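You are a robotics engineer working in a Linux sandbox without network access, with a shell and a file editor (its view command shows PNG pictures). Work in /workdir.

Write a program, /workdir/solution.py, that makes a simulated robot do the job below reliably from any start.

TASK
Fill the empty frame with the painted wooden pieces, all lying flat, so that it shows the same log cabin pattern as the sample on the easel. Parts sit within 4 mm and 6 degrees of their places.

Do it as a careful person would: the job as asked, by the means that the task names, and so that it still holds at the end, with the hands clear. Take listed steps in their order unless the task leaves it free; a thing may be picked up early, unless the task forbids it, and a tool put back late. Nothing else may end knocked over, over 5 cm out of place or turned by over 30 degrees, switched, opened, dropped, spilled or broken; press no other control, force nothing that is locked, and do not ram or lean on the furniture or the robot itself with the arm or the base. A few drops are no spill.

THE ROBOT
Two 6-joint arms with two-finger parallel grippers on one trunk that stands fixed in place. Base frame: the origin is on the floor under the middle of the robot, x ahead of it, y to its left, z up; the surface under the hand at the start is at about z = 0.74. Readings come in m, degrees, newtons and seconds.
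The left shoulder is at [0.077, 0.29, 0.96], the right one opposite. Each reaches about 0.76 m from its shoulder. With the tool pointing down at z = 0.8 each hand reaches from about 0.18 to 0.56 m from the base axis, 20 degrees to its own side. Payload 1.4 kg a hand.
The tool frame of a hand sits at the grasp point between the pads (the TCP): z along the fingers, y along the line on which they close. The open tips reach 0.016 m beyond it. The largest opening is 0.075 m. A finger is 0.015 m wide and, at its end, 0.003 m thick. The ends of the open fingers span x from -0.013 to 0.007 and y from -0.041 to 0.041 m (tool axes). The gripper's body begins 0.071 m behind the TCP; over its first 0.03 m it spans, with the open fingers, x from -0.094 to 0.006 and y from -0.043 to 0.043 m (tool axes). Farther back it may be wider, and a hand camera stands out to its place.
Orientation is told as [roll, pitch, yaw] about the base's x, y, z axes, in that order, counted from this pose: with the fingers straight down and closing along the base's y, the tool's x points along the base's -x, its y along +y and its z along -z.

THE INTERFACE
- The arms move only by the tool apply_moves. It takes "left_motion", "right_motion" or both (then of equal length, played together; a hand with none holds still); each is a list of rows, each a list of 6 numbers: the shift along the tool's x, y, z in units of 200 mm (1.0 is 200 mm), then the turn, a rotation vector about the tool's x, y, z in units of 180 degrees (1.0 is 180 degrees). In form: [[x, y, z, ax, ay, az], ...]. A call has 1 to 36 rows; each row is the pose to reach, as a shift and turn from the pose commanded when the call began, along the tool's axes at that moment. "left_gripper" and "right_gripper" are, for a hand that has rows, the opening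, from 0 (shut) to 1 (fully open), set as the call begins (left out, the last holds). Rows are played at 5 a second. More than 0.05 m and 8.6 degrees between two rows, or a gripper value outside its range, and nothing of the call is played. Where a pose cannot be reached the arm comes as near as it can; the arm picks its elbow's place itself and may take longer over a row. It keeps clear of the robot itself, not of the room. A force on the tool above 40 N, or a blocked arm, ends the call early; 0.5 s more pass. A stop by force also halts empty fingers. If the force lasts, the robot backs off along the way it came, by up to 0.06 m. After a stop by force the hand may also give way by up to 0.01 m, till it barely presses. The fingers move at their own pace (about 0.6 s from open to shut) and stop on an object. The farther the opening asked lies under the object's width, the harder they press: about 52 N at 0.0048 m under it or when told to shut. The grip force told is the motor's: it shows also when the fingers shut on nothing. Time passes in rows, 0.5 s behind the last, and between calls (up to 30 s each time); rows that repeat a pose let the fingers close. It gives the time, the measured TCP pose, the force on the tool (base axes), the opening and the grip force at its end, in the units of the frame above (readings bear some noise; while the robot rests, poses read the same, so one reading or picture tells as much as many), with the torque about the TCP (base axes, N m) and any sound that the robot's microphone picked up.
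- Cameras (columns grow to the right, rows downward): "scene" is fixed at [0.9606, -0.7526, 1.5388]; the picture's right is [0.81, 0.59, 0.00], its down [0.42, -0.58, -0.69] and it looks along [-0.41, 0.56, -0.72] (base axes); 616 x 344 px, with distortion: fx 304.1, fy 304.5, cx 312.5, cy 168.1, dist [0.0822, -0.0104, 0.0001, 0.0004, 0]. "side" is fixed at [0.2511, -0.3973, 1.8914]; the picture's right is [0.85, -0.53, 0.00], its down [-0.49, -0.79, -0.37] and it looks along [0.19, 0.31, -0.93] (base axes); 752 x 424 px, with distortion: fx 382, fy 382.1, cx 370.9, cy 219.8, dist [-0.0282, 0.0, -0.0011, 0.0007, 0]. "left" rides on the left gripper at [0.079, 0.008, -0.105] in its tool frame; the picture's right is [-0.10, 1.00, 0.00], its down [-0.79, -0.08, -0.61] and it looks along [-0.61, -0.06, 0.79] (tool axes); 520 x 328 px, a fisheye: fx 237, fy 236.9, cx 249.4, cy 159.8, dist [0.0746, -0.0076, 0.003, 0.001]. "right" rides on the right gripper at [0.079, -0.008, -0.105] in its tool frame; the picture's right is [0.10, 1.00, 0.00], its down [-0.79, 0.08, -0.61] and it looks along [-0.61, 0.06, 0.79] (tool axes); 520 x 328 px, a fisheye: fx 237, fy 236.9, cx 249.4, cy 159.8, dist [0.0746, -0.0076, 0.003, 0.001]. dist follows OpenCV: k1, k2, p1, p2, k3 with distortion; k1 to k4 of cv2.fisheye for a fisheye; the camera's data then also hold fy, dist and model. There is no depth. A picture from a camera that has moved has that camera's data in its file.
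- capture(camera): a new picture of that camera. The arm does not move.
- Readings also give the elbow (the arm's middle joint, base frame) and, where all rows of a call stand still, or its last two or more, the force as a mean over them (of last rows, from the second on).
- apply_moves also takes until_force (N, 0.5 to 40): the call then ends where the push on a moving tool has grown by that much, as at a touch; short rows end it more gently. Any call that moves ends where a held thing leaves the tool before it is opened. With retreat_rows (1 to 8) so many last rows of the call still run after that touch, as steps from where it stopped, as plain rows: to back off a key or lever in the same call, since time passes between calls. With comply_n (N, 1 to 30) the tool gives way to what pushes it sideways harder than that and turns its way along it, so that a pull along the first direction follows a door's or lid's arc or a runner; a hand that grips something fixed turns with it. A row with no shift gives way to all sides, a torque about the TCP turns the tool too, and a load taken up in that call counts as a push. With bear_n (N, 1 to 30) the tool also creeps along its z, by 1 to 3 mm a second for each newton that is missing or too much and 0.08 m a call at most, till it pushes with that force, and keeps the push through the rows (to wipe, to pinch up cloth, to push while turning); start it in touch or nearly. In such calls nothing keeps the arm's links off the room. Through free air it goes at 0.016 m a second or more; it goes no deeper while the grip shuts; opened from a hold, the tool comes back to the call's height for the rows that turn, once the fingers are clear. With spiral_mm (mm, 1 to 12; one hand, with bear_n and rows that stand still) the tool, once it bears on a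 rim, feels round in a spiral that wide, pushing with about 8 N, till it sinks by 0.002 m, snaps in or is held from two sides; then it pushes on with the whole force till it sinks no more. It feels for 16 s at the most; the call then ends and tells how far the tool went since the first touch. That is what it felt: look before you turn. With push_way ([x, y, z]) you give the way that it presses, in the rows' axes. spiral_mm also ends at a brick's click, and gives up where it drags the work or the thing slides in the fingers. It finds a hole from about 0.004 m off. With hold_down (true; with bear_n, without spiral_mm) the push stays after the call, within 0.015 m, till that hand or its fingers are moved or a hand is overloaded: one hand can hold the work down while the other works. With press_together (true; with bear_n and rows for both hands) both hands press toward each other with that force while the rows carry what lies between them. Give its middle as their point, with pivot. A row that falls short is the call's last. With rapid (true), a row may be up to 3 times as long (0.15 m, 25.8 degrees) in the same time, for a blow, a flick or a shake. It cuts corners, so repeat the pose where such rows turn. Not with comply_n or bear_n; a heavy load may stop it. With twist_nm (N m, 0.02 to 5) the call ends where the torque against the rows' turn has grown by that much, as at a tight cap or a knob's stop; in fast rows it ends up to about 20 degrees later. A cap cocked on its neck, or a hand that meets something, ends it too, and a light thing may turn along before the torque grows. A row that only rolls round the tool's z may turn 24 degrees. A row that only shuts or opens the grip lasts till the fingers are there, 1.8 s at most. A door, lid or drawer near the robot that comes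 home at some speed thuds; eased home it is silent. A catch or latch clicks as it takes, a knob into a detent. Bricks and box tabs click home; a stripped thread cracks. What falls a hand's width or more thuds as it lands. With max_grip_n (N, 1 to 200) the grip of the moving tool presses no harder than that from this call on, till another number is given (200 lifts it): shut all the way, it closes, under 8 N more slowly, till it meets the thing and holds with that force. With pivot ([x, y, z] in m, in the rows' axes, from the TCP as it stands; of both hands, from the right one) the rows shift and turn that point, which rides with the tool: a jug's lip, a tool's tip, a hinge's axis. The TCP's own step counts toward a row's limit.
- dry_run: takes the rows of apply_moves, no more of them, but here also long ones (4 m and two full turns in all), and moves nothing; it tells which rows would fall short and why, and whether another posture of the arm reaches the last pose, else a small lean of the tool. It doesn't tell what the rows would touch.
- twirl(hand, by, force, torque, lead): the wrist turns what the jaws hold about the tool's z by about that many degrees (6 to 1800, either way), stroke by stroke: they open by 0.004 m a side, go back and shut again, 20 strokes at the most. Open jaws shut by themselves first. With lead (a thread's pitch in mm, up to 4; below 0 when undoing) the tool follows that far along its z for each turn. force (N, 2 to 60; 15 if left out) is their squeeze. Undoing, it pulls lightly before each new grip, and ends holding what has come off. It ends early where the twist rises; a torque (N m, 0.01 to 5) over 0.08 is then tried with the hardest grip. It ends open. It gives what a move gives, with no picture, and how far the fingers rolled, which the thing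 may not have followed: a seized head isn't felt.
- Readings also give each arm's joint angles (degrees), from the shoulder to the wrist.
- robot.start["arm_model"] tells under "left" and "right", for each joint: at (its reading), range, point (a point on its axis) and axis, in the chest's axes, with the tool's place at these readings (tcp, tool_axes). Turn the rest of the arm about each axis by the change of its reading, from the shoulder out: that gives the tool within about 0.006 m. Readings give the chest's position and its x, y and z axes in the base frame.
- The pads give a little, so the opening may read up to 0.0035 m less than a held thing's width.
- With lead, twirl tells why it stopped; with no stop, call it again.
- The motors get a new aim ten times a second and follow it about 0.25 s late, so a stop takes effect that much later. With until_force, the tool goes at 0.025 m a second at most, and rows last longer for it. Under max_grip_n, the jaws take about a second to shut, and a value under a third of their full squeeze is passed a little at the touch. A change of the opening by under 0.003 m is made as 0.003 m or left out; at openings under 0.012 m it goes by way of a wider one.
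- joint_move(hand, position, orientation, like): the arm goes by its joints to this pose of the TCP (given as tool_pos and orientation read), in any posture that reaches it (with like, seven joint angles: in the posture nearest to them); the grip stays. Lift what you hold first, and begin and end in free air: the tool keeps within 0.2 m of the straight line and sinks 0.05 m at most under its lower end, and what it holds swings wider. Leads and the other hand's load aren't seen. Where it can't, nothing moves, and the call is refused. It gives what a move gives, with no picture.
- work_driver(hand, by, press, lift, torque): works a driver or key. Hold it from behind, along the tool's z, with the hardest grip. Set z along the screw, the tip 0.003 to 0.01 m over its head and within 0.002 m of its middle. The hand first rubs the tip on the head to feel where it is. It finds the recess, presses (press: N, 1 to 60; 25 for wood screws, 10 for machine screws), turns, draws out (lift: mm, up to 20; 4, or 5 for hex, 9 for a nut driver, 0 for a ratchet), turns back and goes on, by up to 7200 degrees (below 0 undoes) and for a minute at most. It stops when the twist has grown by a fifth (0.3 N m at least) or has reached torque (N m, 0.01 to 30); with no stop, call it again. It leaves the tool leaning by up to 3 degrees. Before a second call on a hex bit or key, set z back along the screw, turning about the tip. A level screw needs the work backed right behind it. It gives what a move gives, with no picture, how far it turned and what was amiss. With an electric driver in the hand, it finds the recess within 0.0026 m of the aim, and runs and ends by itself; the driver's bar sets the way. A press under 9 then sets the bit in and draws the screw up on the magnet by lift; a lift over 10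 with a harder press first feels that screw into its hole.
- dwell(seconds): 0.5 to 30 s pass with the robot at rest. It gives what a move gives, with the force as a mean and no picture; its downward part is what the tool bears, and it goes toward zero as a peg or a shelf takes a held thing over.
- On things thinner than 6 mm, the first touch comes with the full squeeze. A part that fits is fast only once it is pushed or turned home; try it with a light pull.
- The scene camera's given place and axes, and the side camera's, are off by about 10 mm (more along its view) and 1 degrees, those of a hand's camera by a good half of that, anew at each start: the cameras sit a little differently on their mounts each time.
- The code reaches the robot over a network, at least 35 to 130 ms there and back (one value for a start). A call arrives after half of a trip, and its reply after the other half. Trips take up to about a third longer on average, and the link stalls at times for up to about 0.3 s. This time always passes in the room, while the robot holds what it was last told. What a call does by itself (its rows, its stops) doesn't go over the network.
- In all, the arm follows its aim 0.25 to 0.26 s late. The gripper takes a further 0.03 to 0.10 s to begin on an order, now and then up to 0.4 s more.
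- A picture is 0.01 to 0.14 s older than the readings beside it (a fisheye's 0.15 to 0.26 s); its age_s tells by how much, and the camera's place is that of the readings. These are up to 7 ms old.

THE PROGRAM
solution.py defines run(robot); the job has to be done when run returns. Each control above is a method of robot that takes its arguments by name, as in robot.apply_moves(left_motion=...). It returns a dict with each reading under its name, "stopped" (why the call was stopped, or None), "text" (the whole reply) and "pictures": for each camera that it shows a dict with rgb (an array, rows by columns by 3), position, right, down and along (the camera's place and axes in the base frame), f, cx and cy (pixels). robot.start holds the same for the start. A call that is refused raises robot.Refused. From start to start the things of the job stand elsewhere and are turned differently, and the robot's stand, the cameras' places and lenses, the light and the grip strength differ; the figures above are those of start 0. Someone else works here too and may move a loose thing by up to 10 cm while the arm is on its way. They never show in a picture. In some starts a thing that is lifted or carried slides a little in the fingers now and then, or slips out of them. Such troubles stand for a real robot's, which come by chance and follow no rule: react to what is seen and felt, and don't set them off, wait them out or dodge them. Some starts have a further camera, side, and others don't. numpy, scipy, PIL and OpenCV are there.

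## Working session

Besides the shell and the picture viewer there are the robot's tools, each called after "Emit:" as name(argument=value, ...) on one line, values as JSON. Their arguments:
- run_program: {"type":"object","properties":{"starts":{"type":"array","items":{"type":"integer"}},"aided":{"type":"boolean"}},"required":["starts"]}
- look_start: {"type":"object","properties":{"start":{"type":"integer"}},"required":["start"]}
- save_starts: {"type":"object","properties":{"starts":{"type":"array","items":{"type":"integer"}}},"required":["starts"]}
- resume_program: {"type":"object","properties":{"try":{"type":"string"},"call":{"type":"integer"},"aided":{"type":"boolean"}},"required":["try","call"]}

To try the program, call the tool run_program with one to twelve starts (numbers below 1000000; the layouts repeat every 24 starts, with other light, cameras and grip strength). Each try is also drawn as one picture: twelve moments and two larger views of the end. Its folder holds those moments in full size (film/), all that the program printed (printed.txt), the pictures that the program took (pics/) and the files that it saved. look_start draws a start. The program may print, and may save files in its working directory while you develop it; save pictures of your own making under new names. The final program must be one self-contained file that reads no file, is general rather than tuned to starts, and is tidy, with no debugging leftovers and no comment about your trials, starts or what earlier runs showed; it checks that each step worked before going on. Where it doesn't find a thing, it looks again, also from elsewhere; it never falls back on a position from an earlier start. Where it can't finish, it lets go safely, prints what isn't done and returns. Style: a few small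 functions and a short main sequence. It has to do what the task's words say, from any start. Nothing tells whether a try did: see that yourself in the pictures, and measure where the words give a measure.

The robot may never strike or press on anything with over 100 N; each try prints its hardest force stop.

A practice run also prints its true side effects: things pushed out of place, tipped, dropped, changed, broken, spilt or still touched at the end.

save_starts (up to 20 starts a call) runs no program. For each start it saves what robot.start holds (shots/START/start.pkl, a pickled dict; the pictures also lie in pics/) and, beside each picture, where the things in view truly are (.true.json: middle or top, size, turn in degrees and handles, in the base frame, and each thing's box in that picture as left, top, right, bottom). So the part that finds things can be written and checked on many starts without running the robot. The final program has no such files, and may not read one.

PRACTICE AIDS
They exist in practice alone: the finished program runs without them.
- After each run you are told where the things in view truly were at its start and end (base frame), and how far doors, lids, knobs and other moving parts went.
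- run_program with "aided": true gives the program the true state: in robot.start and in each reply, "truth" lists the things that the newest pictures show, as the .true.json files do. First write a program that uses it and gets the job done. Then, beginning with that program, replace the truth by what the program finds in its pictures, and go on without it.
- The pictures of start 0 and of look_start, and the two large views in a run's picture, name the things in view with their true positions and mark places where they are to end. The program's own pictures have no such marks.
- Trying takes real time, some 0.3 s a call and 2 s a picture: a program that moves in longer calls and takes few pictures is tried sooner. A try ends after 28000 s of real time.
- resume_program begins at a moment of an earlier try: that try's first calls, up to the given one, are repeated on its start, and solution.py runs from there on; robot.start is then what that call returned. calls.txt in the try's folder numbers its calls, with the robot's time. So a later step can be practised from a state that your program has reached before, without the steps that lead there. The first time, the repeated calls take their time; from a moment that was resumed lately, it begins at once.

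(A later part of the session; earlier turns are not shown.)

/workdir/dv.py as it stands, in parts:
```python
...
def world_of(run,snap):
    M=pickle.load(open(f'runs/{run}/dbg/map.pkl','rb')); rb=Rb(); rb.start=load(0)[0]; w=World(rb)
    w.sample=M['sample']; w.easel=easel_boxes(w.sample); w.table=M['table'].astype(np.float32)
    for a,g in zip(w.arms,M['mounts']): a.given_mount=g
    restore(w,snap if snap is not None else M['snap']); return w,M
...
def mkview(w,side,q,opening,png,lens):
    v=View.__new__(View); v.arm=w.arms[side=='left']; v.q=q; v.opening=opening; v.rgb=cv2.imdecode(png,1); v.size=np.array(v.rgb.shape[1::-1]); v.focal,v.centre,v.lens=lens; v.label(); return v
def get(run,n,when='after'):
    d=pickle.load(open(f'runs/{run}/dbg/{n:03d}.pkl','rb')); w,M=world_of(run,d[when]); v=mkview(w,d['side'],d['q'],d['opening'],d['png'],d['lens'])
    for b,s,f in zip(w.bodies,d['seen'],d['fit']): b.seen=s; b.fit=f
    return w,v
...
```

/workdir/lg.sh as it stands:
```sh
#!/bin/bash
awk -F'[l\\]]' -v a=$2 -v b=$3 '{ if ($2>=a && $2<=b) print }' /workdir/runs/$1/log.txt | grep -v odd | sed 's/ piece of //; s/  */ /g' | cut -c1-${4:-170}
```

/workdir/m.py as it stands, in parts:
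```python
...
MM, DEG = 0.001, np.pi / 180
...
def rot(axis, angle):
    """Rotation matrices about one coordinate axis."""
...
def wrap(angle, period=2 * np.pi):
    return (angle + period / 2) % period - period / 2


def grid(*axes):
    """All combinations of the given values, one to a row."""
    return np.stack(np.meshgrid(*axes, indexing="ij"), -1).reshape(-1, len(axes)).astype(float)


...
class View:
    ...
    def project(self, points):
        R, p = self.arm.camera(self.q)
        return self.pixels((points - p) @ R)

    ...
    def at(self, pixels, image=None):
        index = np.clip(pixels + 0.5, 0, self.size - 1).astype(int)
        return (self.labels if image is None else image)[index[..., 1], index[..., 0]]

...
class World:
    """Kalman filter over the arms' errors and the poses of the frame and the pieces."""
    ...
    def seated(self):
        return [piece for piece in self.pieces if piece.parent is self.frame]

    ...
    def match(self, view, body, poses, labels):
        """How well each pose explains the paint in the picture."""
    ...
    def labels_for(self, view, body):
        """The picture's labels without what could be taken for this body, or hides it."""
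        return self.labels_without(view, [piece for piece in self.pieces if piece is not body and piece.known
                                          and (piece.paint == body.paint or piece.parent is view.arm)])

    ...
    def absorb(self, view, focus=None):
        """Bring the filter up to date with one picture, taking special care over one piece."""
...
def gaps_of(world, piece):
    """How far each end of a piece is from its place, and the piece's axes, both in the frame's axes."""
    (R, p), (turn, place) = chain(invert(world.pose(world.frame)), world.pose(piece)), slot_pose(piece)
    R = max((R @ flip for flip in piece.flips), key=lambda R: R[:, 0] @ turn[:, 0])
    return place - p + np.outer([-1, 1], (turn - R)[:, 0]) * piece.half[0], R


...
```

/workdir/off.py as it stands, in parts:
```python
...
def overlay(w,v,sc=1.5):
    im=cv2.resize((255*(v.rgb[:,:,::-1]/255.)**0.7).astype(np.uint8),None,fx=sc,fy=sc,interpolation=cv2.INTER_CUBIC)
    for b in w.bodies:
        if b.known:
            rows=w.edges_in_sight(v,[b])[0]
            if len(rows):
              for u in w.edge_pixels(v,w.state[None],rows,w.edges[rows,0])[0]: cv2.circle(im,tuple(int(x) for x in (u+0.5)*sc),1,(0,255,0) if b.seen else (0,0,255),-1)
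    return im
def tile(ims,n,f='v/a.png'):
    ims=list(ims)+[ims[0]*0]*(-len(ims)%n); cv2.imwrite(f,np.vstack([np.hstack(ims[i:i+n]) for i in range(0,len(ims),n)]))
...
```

View /workdir/v/a.png

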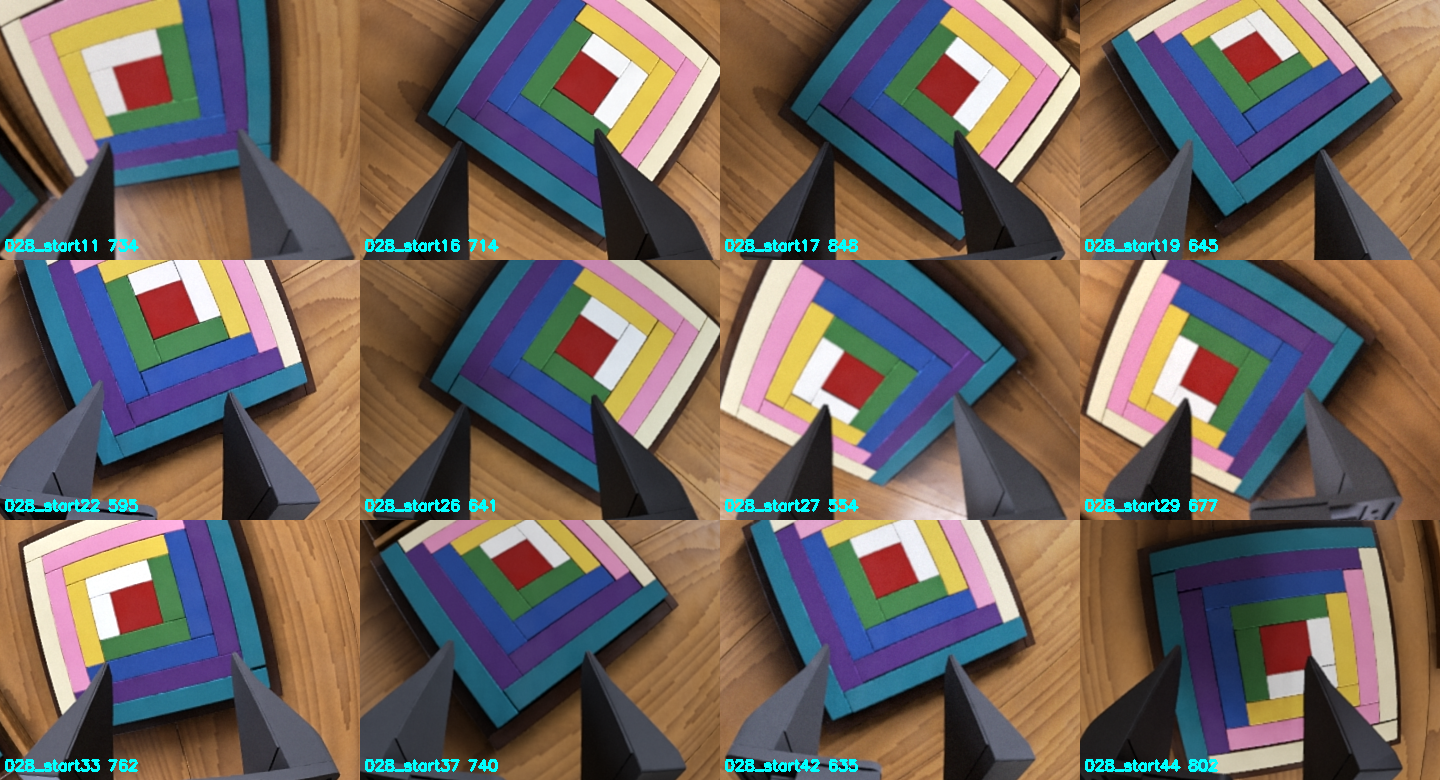

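```bash
cd /workdir && export OMP_NUM_THREADS=1 OPENBLAS_NUM_THREADS=1 && cat > t22.py <<'E'
from dv import *
runs={}
for r in sorted(glob.glob('runs/02[6-9]_*')): runs[int(r.split('start')[1])%24]=r[5:]
ims=[]
for k in sorted(runs):
    w,M=world_of(runs[k],None); V=[mkview(w,*x) for x in M['views']]; s=w.sample; R=rot(2,s[3])@rot(1,-s[4])
    g=grid(np.linspace(.11,-.11,150),np.linspace(.11,-.11,150),[0]); P=s[:3]+g@R.T
    v=max(V,key=lambda v:(v.at(v.project(P[::50]))<9).mean()); u=v.project(P).reshape(150,150,2).astype(np.float32)
    im=cv2.remap(v.rgb[:,:,::-1].copy(),u,None,1); f=w.state[w.frame.index]
    d=(s[:2]-f[:2])@rot(2,f[5])[:2,:2]
    im=np.vstack([im,np.zeros((18,150,3),np.uint8)]); cv2.putText(im,'%d %.0f %.0f,%.0f'%(k,wrap(s[3]-f[5])/DEG,*(d/MM)),(2,164),0,.45,(255,255,255),1); ims.append(im)
tile(ims,8)
E
python t22.py
```

```text
(no output)
```

View /workdir/v/a.png

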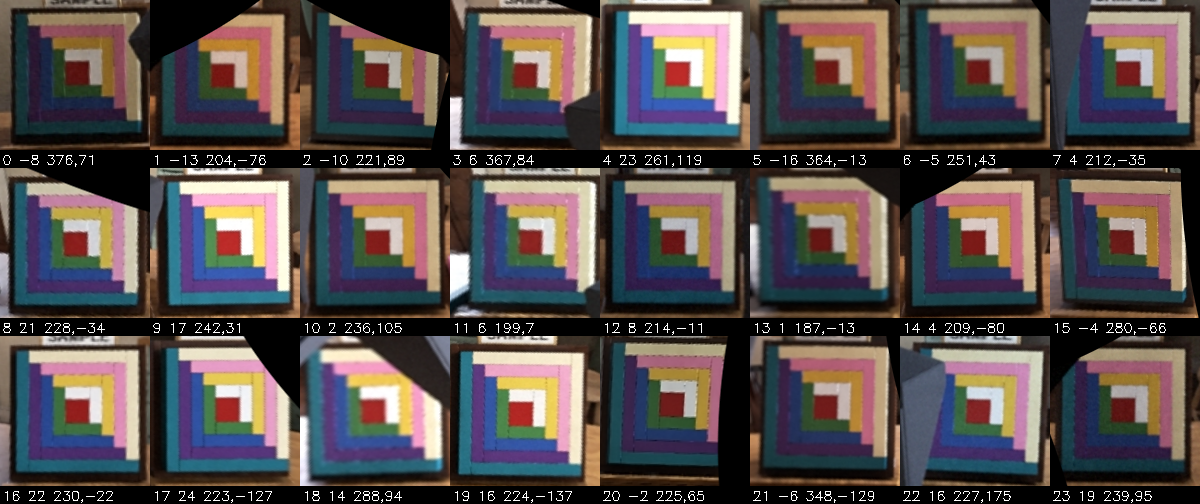

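```bash
cd /workdir && export OMP_NUM_THREADS=1 OPENBLAS_NUM_THREADS=1 && ./lg.sh 028_start17 32 46 140 | grep -v "shut\|inspect\|glide"; python dv.py 028_start17 37 38 39 40 41 42 43 44 45
```

```text
[c152 l32] look l 0.16s frame 1 0.90 [497.3 15.7] -2.4
[c152 l32] -> examine None gaps [ 1.8 -0.9 -0. 1.8 -0.5 -0. ] roll 0.0 fit 0.82
[c152 l32] -> lay True gaps [ 1.8 -0.9 -0. 1.8 -0.5 -0. ] roll 0.0 fit 0.82
[c152 l32] lay pink108 mm
[c152 l32] pick right pink108 mm tilt 20 roll -0 along -49
[c156 l33] look r 0.22s frame 1 0.93 [497.5 15.5] -2.3
[c158 l34] look r 0.19s frame 1 0.88 [497.7 15.5] -2.2
[c162 l35] look r 0.28s frame 1 0.92 [497.7 15.6] -2.2 held 1 0.81 [-39.6 -0.1 -33.1] [ -0.1 19.7 179.9]
[c162 l35] -> pick True
[c162 l35] seat right pink108 mm short 0
[c164 l36] look r 0.28s frame 1 0.95 [497.9 18.1] -1.9 held 1 0.81 [-39.4 -0.1 -33. ] [ -0.1 19.9 179.8]
[c166 l37] look r 0.15s frame 1 0.93 [497.9 17.9] -1.9 held 1 0.85 [-39.4 -0.1 -32.9] [ -0. 20. 179.7]
[c174 l38] look r 0.27s frame 1 0.63 [507.5 16.1] -1.7
[c174 l38] -> seat None gaps [ 1.6 -1.8 -1.2 1. -1.8 -2.4] roll 1.4 fit 0.91
[c174 l38] examine pink108 mm
[c178 l39] look l 0.33s frame 0 0.39 [507.6 16.2] -1.8
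[c178 l39] -> examine None gaps [10.5 0.2 -0. 9.2 0.2 0. ] roll 0.0 fit 0.80
[c178 l39] push pink108 mm left in lean 24 [17.4 0. -0. ]
[c180 l40] look l 0.30s frame 1 0.75 [508.9 16. ] -1.9
[c182 l41] look l 0.32s frame 1 0.76 [509.1 16. ] -1.9
[c187 l42] look l 0.35s frame 1 0.78 [509.6 16.1] -2.0
[c187 l42] -> push None
[c187 l42] examine pink108 mm
[c189 l43] look l 0.29s frame 1 0.77 [509.4 16. ] -2.0
[c189 l43] -> examine None gaps [11. -0.5 0. 11.1 -0.5 0. ] roll -0.0 fit 0.72
[c189 l43] push pink108 mm left in lean 24 [19.1 -0. 0. ]
[c191 l44] look l 0.31s frame 1 0.80 [509.4 15.7] -2.0
[c193 l45] look l 0.30s frame 1 0.77 [509.4 15.7] -2.1
[c198 l46] look l 0.35s frame 1 0.80 [509.8 16.1] -2.1
[c198 l46] -> push None gaps [10.8 -0.6 -0.3 10.8 -0.6 0.4] roll -0.9 fit 0.85
[c198 l46] examine pink108 mm
```

View /workdir/v/a.png

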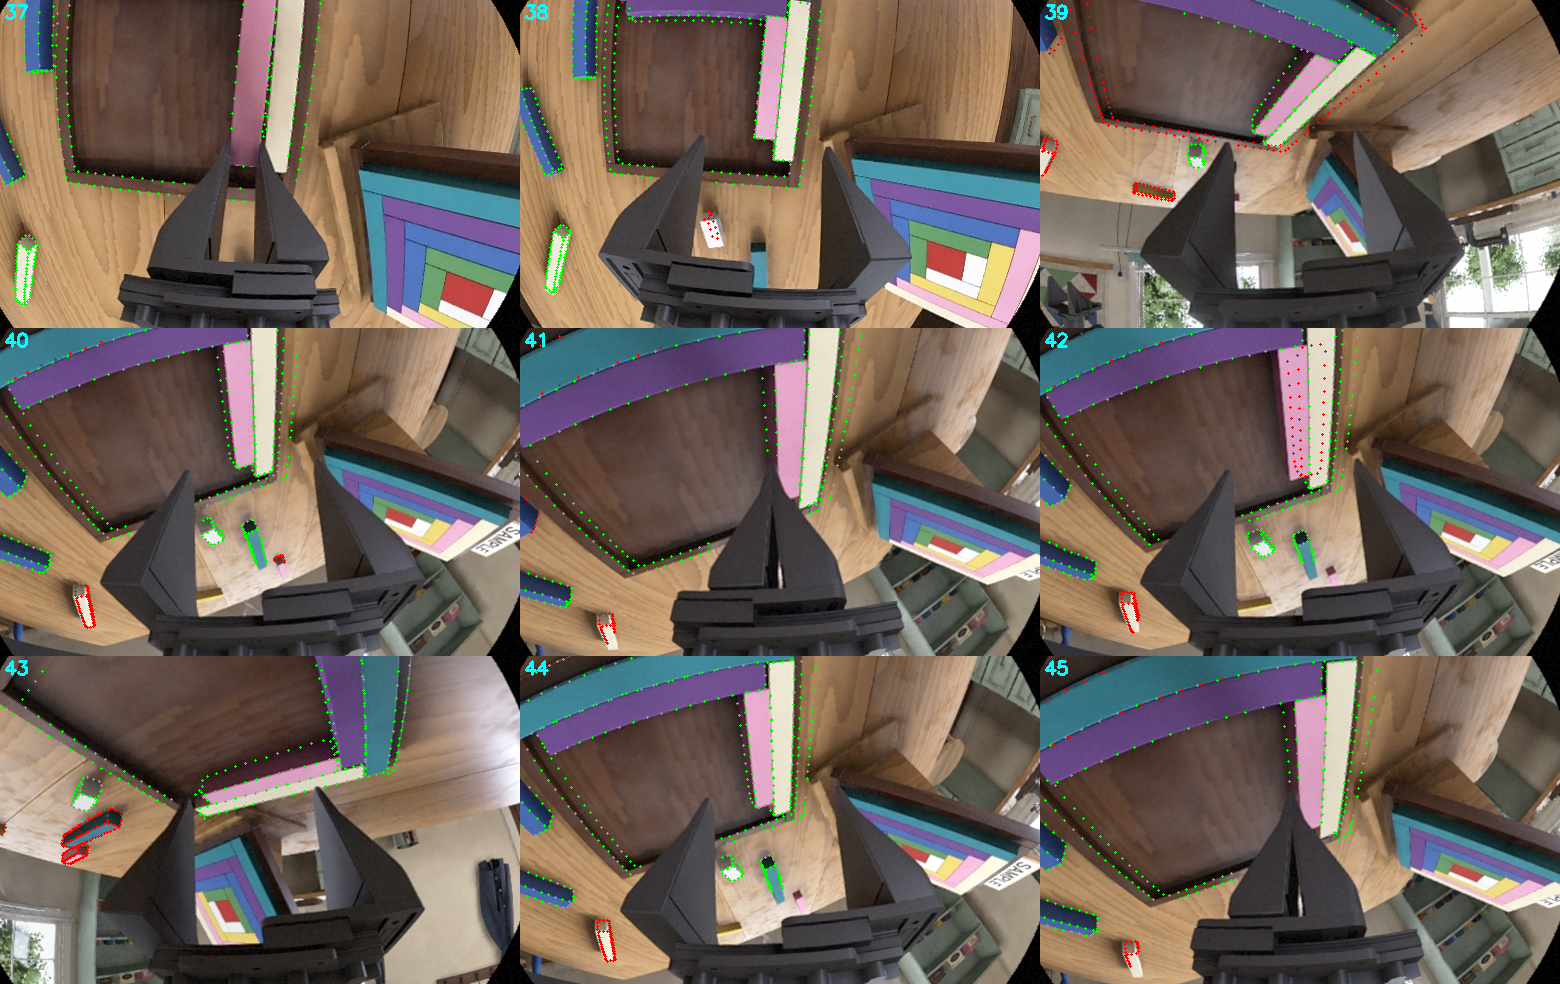

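```bash
cd /workdir && export OMP_NUM_THREADS=1 OPENBLAS_NUM_THREADS=1 && cat > t23.py <<'E'
from dv import *
run=sys.argv[1]; k=int(sys.argv[2])
for n in map(int,sys.argv[3:]):
    w,v=get(run,n,'before'); p=w.frame; print(n,'before',w.state[p.index]*[1e3,1e3,1e3,57,57,57],np.sqrt(np.diag(w.cov)[p.index])*1e3,[(gaps_of(w,q)[0].mean(0)[:2]/MM).round(1).tolist() for q in w.seated()])
    aa=World.align_alone
    def a2(s,view,bodies,*r):
        g0=w.state[p.index][:2]/MM; aa(s,view,bodies,*r)
        if p in bodies: print('   ',g0,'->',w.state[p.index[:2]]/MM,'%.1f'%(w.state[p.index[5]]/DEG),'%.2f %.1f'%(p.fit,p.shown), '%.2f'%w.match(v,p,w.state[p.index][None],w.labels_for(v,p))[0])
    World.align_alone=a2; w.absorb(v,w.pieces[k]); World.align_alone=aa; print('  after',w.state[p.index[:2]]/MM,p.fit,[(gaps_of(w,q)[0].mean(0)[:2]/MM).round(1).tolist() for q in w.seated()])
E
python t23.py 028_start17 9 38 39 40; ./lg.sh 028_start17 37 37; python -c "
from dv import *
ims=[]
for when in ('before','after'):
    w,v=get('028_start17',38,when); ims.append(overlay(w,v,2.2)[:480,100:800])
tile(ims,2)"
```

```text
38 before [497.88  17.89 747.08  -0.04  -0.15  -1.84] [ 2.22  2.24  0.1   2.75  2.86 17.8 ] [[-0.0, 0.0], [2.0, -0.8], [0.8, 0.5], [0.1, -0.8]]
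    [497.88  17.89] -> [494.35  17.27] -1.9 0.32 41.5 -0.22
    [512.67  17.5 ] -> [512.17  17.49] -2.1 0.49 43.6 0.74
  after [507.6   16.18] 0.625116447752489 [[1.3, -1.8], [1.0, 1.1], [-0.0, -0.0], [0.1, -0.8]]
39 before [507.48  16.15 746.99   0.08  -0.02  -1.72] [1.11 1.05 0.33 5.02 4.51 4.34] [[1.3, -1.8], [1.1, 1.0], [-0.0, -0.0], [0.1, -0.8]]
    [507.48  16.15] -> [509.34  16.03] -2.1 0.39 44.0 -0.12
    [498.18  20.54] -> [498.    17.19] -2.4 0.69 41.3 0.29
  after [497.87  16.69] 0.8975348700937025 [[1.3, -1.4], [-0.2, -1.1], [-0.1, 0.4], [0.0, -1.0]]
40 before [507.65  16.2  746.93  -0.18  -0.08  -1.76] [1.1  1.04 0.31 3.68 4.09 4.3 ] [[9.8, 0.2], [10.8, 0.4], [9.0, 1.0], [8.7, -0.7]]
    [507.65  16.2 ] -> [507.31  16.13] -2.2 0.56 42.5 0.15
    [499.19  17.4 ] -> [497.49  16.71] -2.4 0.50 41.3 0.35
  after [508.92  16.02] 0.7463608823537978 [[11.4, 0.3], [13.1, -0.1], [10.8, 0.8], [10.7, -0.8]]
[c166 l37] look r 0.15s frame 1 0.93 [497.9 17.9] -1.9 held 1 0.85 [-39.4 -0.1 -32.9] [ -0. 20. 179.7]
[c167 l37] glide [ 0.2 1.8 -14.3] miss [-1.1 -1.3 -5.5] [-0.4 0.3 -0.2] dq [-0.01, 0.33, 0.44, -0.38, 0.27, 0.14] 
[c168 l37] glide [1.1 1.3 5.5] miss [ 2.4 -0.3 5.1] [ 0.1 -0.4 -0.1] dq [-0.09, -0.16, -0.82, 0.59, 0.08, -0.01] 
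[c169 l37] glide [-2.4 0.3 -5.1] miss [-1. 0.2 -2.2] [-0.1 0.3 0.1] dq [0.04, 0.39, -0.31, 0.28, -0.07, -0.04] 
[c170 l37] glide [8.7 7. 2.2] miss [ 0.9 -0.3 0.3] [-0. -0.1 0. ] dq [-0.05, 0.15, -0.38, 0.14, 0.04, -0.08] 
[c172 l37] glide [ 0. 0. 18.] miss [ 6.4 1.5 18.2] [ 0.5 -1.7 -0. ] dq [-0.07, -0.43, -2.95, 1.64, 0.04, -0.02] 
[c173 l37] glide [ 0. 0. 30.] miss [-3.6 -1.9 -2.3] [-0.1 0. 0.1] dq [-0.06, 0.64, -0.99, 0.45, 0.04, -0.19] 
```

View /workdir/v/a.png

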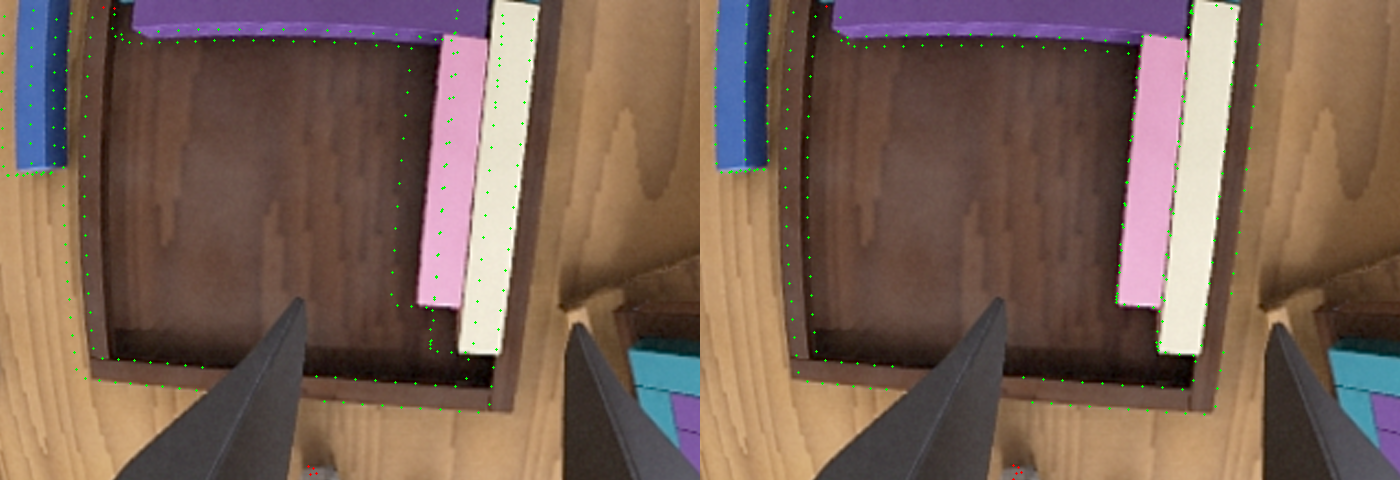

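```bash
cd /workdir && ls && wc -l src/*.py && cat build.sh && cat src/a_base.py src/b_things.py
```

```text
D.pkl
S.pkl
a2.py
a3.py
a4.py
all_truth.txt
ba.pkl
blind.py
build.sh
cal0.py
cal1.py
cal2.py
cal3.py
cal4.py
cal_005_start0_right.pkl
cal_005_start24_right.pkl
cal_005_start48_right.pkl
cal_006_start0_left.pkl
cal_006_start0_right.pkl
cal_006_start24_left.pkl
cal_006_start24_right.pkl
col.pkl
dev_tail.py
dv.py
e1.py
e2.py
e3.py
easel.py
easels.pkl
ed.py
ev.sh
fin.py
fr1.py
fr2.py
g1.py
g2.py
id.pkl
kin.py
layouts.pkl
lg.sh
lib_truth.py
m.py
m1.txt
m2.txt
mk.sh
mock.py
off.py
pics
plot.py
q1.py
q2.py
r1.txt
r2.txt
reach.py
rp.py
runs
rv.py
shots
solution.py
src
src_bak_ctx5
src_bak_ctx6
src_bak_ctx7
src_bak_r028
src_old1
start0
surv.py
t1.py
t10.py
t11.py
t12.py
t13.py
t14.py
t15.py
t16.py
t17.py
t18.py
t19.py
t2.py
t20.py
t21.py
t22.py
t23.py
t3.py
t4.py
t5.py
t6.py
t7.py
t8.py
t9.py
teal.py
tri.py
tri2.py
v
vis0.py
x1.py
x2.py
x3.py
x4.py
  126 src/a_base.py
  106 src/b_things.py
  121 src/c_view.py
  150 src/d_arm.py
  306 src/e_world.py
  220 src/f_survey.py
  243 src/g_plan.py
  403 src/h_act.py
 1675 total
#!/bin/bash
cd /workdir; cat src/[a-y]_*.py > solution.py; [ "$1" = final ] || cat dev_tail.py $1 >> solution.py; python -c "import ast;ast.parse(open('solution.py').read())"
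"""Lay the painted pieces into the frame as a log cabin pattern.

The hand cameras calibrate the arms and keep track of the frame and the pieces.
The frame is filled from its far left corner: each piece is held by its upper
half, slid against its neighbours, let go, checked and corrected if need be.
"""
import time

import cv2
import numpy as np
from scipy.optimize import linear_sum_assignment
from scipy.spatial.transform import Rotation

MM, DEG = 0.001, np.pi / 180
X, Y, Z = np.eye(3)

# ---------------------------------------------------------------- geometry

DOWN = np.diag([-1.0, 1.0, -1.0])
UPPER_ARM, FOREARM, ELBOW_BEND, WRIST, SHOULDER = 0.264, 0.2522, 0.24016, 0.0744, 0.02
WRIST_TO_TCP = np.array([0.044, 0.0, 0.1659])
JOINT_LOW = np.array([-100, -80, 32, -84, -84, -114]) * DEG
JOINT_HIGH = np.array([100, 114, 150, 84, 84, 114]) * DEG


def rot(axis, angle):
    """Rotation matrices about one coordinate axis."""
    angle = np.asarray(angle, float)
    i, j = (axis + 1) % 3, (axis + 2) % 3
    R = np.zeros(angle.shape + (3, 3))
    R[..., axis, axis] = 1
    R[..., i, i] = R[..., j, j] = np.cos(angle)
    R[..., j, i] = np.sin(angle)
    R[..., i, j] = -R[..., j, i]
    return R


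def euler(angles):
    return rot(2, angles[..., 2]) @ rot(1, angles[..., 1]) @ rot(0, angles[..., 0])


def angles_of(R):
    return Rotation.from_matrix(R).as_euler("xyz")


def apply(R, v):
    return np.einsum("...ij,...j->...i", R, v)


def unapply(R, v):
    return np.einsum("...ji,...j->...i", R, v)


def chain(*poses):
    """Compose poses, each a pair of axes and position told in the axes of the one before."""
    R, p = poses[0]
    for turn, shift in poses[1:]:
        R, p = R @ turn, p + apply(R, shift)
    return R, p


def invert(pose):
    return np.swapaxes(pose[0], -1, -2), -unapply(*pose)


def shifted(pose, shift):
    return pose[0], pose[1] + shift


def norm(v):
    return np.sqrt((v * v).sum(-1))


def box_distance(points, half):
    """Distance of points from a box about the origin; negative inside it."""
    gaps = abs(points) - half
    return norm(np.maximum(gaps, 0)) + np.minimum(gaps.max(-1), 0)


def carried(poses, points):
    """Points given in the axes of a pose, for each of the poses."""
    return poses[1][..., None, :] + points @ np.swapaxes(poses[0], -1, -2)


def pick_of(poses, index):
    return poses[0][index], poses[1][index]


def wrap(angle, period=2 * np.pi):
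    return (angle + period / 2) % period - period / 2


def grid(*axes):
    """All combinations of the given values, one to a row."""
    return np.stack(np.meshgrid(*axes, indexing="ij"), -1).reshape(-1, len(axes)).astype(float)


def forward(q):
    """Tool pose of an ideal arm, seen from its base."""
    upper = q[..., 1]
    fore = upper + q[..., 2] - ELBOW_BEND
    pitch = upper + q[..., 2] + q[..., 3]
    out = SHOULDER + UPPER_ARM * np.sin(upper) + FOREARM * np.sin(fore) + WRIST * np.sin(pitch)
    up = UPPER_ARM * np.cos(upper) + FOREARM * np.cos(fore) + WRIST * np.cos(pitch)
    R = rot(2, q[..., 0]) @ rot(1, pitch) @ rot(0, q[..., 4]) @ rot(2, q[..., 5])
    wrist = np.stack([out * np.cos(q[..., 0]), out * np.sin(q[..., 0]), up], -1)
    return R, wrist + R @ WRIST_TO_TCP


def inverse(R, p, straightest=1.0):
    """Joint angles of an ideal arm; out of reach, its elbow is as straight as allowed."""
    wrist = p - R @ WRIST_TO_TCP
    swing = np.arctan2(wrist[..., 1], wrist[..., 0])
    M = rot(2, -swing) @ R
    pitch = np.arctan2(M[..., 0, 2], M[..., 2, 2]) % (2 * np.pi)
    out = norm(wrist[..., :2]) - SHOULDER - WRIST * np.sin(pitch)
    up = wrist[..., 2] - WRIST * np.cos(pitch)
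    cosine = (out**2 + up**2 - UPPER_ARM**2 - FOREARM**2) / (2 * UPPER_ARM * FOREARM)
    bend = np.arccos(np.clip(cosine, -1, straightest))
    upper = np.arctan2(out, up) - np.arctan2(FOREARM * np.sin(bend), UPPER_ARM + FOREARM * np.cos(bend))
    elbow = bend + ELBOW_BEND
    lean = -np.arcsin(np.clip(M[..., 1, 2], -1, 1))
    roll = np.arctan2(M[..., 1, 0], M[..., 1, 1])
    return np.stack([swing, upper, elbow, pitch - upper - elbow, lean, roll], -1)


# ---------------------------------------------------------------- the things

TABLE = 0.74
STRIP = 18 * MM
FRAME_OUT, FRAME_IN, FRAME_HEIGHT, FRAME_FLOOR = 103 * MM, 91 * MM, 14 * MM, 6 * MM
FLOOR = FRAME_FLOOR - FRAME_HEIGHT / 2
COLOURS = ["red", "white", "green", "yellow", "blue", "pink", "purple", "cream", "teal"]
RED, WHITE, CREAM, DARK, OTHER, HIDDEN = 0, 1, 7, 9, 10, 11
ORDER = [16, 13, 12, 9, 8, 5, 4, 1, 0, 2, 3, 6, 7, 10, 11, 14, 15]
SIGNS = grid(*[[-1, 1]] * 3)


def face_edges(half, offset=0.0):
    """Samples along the edges of a box: point, along, outward, face normal, (share, room, depth)."""
    rows = []
    for face, side, along in [(0, 1, 2), (0, 2, 1), (1, 0, 2), (1, 2, 0), (2, 0, 1), (2, 1, 0)]:
        count = max(3, round(half[along] / (4.5 * MM)))
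        for up, out in grid([-1, 1], [-1, 1]):
            normal, outward, tangent = up * np.eye(3)[face], out * np.eye(3)[side], np.eye(3)[along]
            for step in (2 * np.arange(count) + 1) / count - 1:
                point = offset + (normal + outward + step * tangent) * half
                rows.append([point, tangent, outward, normal, [count**-0.5, min(half[side], 6 * MM), 2 * half[face]]])
    return np.array(rows)


class Body:
    """A rigid thing whose pose is tracked in the room, in the frame or in a hand."""

    def __init__(self, colour, size, slot=None):
        self.colour, self.half, self.slot = colour, np.array(size) / 2, slot
        self.paint = WHITE if colour == CREAM else colour
        self.parent, self.known, self.seen, self.play = None, False, False, None
        self.fit, self.shown, self.proof, self.nudges = 0.0, 0.0, 0.1, 0
        self.flips = rot(2, np.arange(0, 360, 90 if size[0] == size[1] else 180) * DEG)
        self.boxes = [(np.zeros(3), self.half)]
        self.edges = face_edges(self.half)

    def __str__(self):
        return f"{COLOURS[self.colour]} piece of {2 * self.half[0] / MM:.0f} mm"


def make_frame():
    frame = Body(DARK, [2 * FRAME_OUT, 2 * FRAME_OUT, FRAME_HEIGHT])
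    middle, thick = (FRAME_OUT + FRAME_IN) / 2, (FRAME_OUT - FRAME_IN) / 2
    frame.boxes = [(side * middle * axis, frame.half - (FRAME_OUT - thick) * axis)
                   for axis in (X, Y) for side in (-1, 1)]
    inner = face_edges(np.array([FRAME_IN, FRAME_IN, FRAME_HEIGHT / 2]))
    inner = inner[inner[:, 3, 2] > 0]
    inner[:, 2] *= -1
    inner[:, 4, 2] -= FRAME_FLOOR
    frame.edges = np.concatenate([frame.edges, inner])
    return frame


def make_pieces():
    """The log cabin: strips wind clockwise round the square; x is the sample's top, y its left."""
    pieces = [Body(RED, [2 * STRIP, 2 * STRIP, STRIP], (np.zeros(2), 0))]
    low, high = np.full(2, -STRIP), np.full(2, STRIP)
    for n in range(16):
        across, side = [(0, 1), (1, -1), (0, -1), (1, 1)][n % 4]
        centre, rim = (low + high) / 2, high if side > 0 else low
        centre[across] = rim[across] + side * STRIP / 2
        pieces.append(Body(1 + n // 2, [(high - low)[1 - across], STRIP, STRIP], (centre, 1 - across)))
        rim[across] += side * STRIP
    return pieces


def slot_half(piece):
    return piece.half[[piece.slot[1], 1 - piece.slot[1]]]


def outline(piece):
    """Points along the piece's two lower edges."""
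    return grid(np.linspace(-1, 1, 13), [-1, 1], [-1]) * piece.half


# Sections of a finger from its tip up: z, x of its back and front, y of its inner and outer face.
FINGER = np.array([[16, -5, 4, 0, 3], [8, -13, 7, 0, 4], [-11, -31, 7, 0, 7], [-52, -68, 7, 2, 22], [-66, -75, 7, 3, 24]]) * MM
PALM = np.array([-43, 0, -103]) * MM, np.array([52, 45, 33]) * MM
CAMERA_BOX = np.array([88, 0, -122]) * MM, np.array([12, 22, 13]) * MM
STAND = np.array([0.03, 0, 0.82]), np.array([0.14, 0.43, 0.04])


def finger_sections(opening):
    """Corners of both fingers in tool axes, by finger, section and corner."""
    return np.array([[[[x, side * (opening / 2 + y), z] for x in (back, front) for y in (inner, outer)]
                      for z, back, front, inner, outer in FINGER] for side in (-1, 1)])


def wireframe(corners, steps):
    """Points on all lines between the given corners."""
    share = np.linspace(0, 1, steps)[:, None, None]
    first, second = np.triu_indices(len(corners), 1)
    return (corners[first] * share + corners[second] * (1 - share)).reshape(-1, 3)


def finger_points(opening):
    return np.concatenate([np.linspace(finger[n], finger[n + 1], steps, endpoint=False).reshape(-1, 3)
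                           for finger in finger_sections(opening) for n, steps in enumerate((3, 6, 5))])


def body_points():
    lattice = grid(*[np.linspace(-1, 1, 4)] * 3)
    return np.concatenate([centre + lattice[abs(lattice).max(1) == 1] * half for centre, half in (PALM, CAMERA_BOX)])
```

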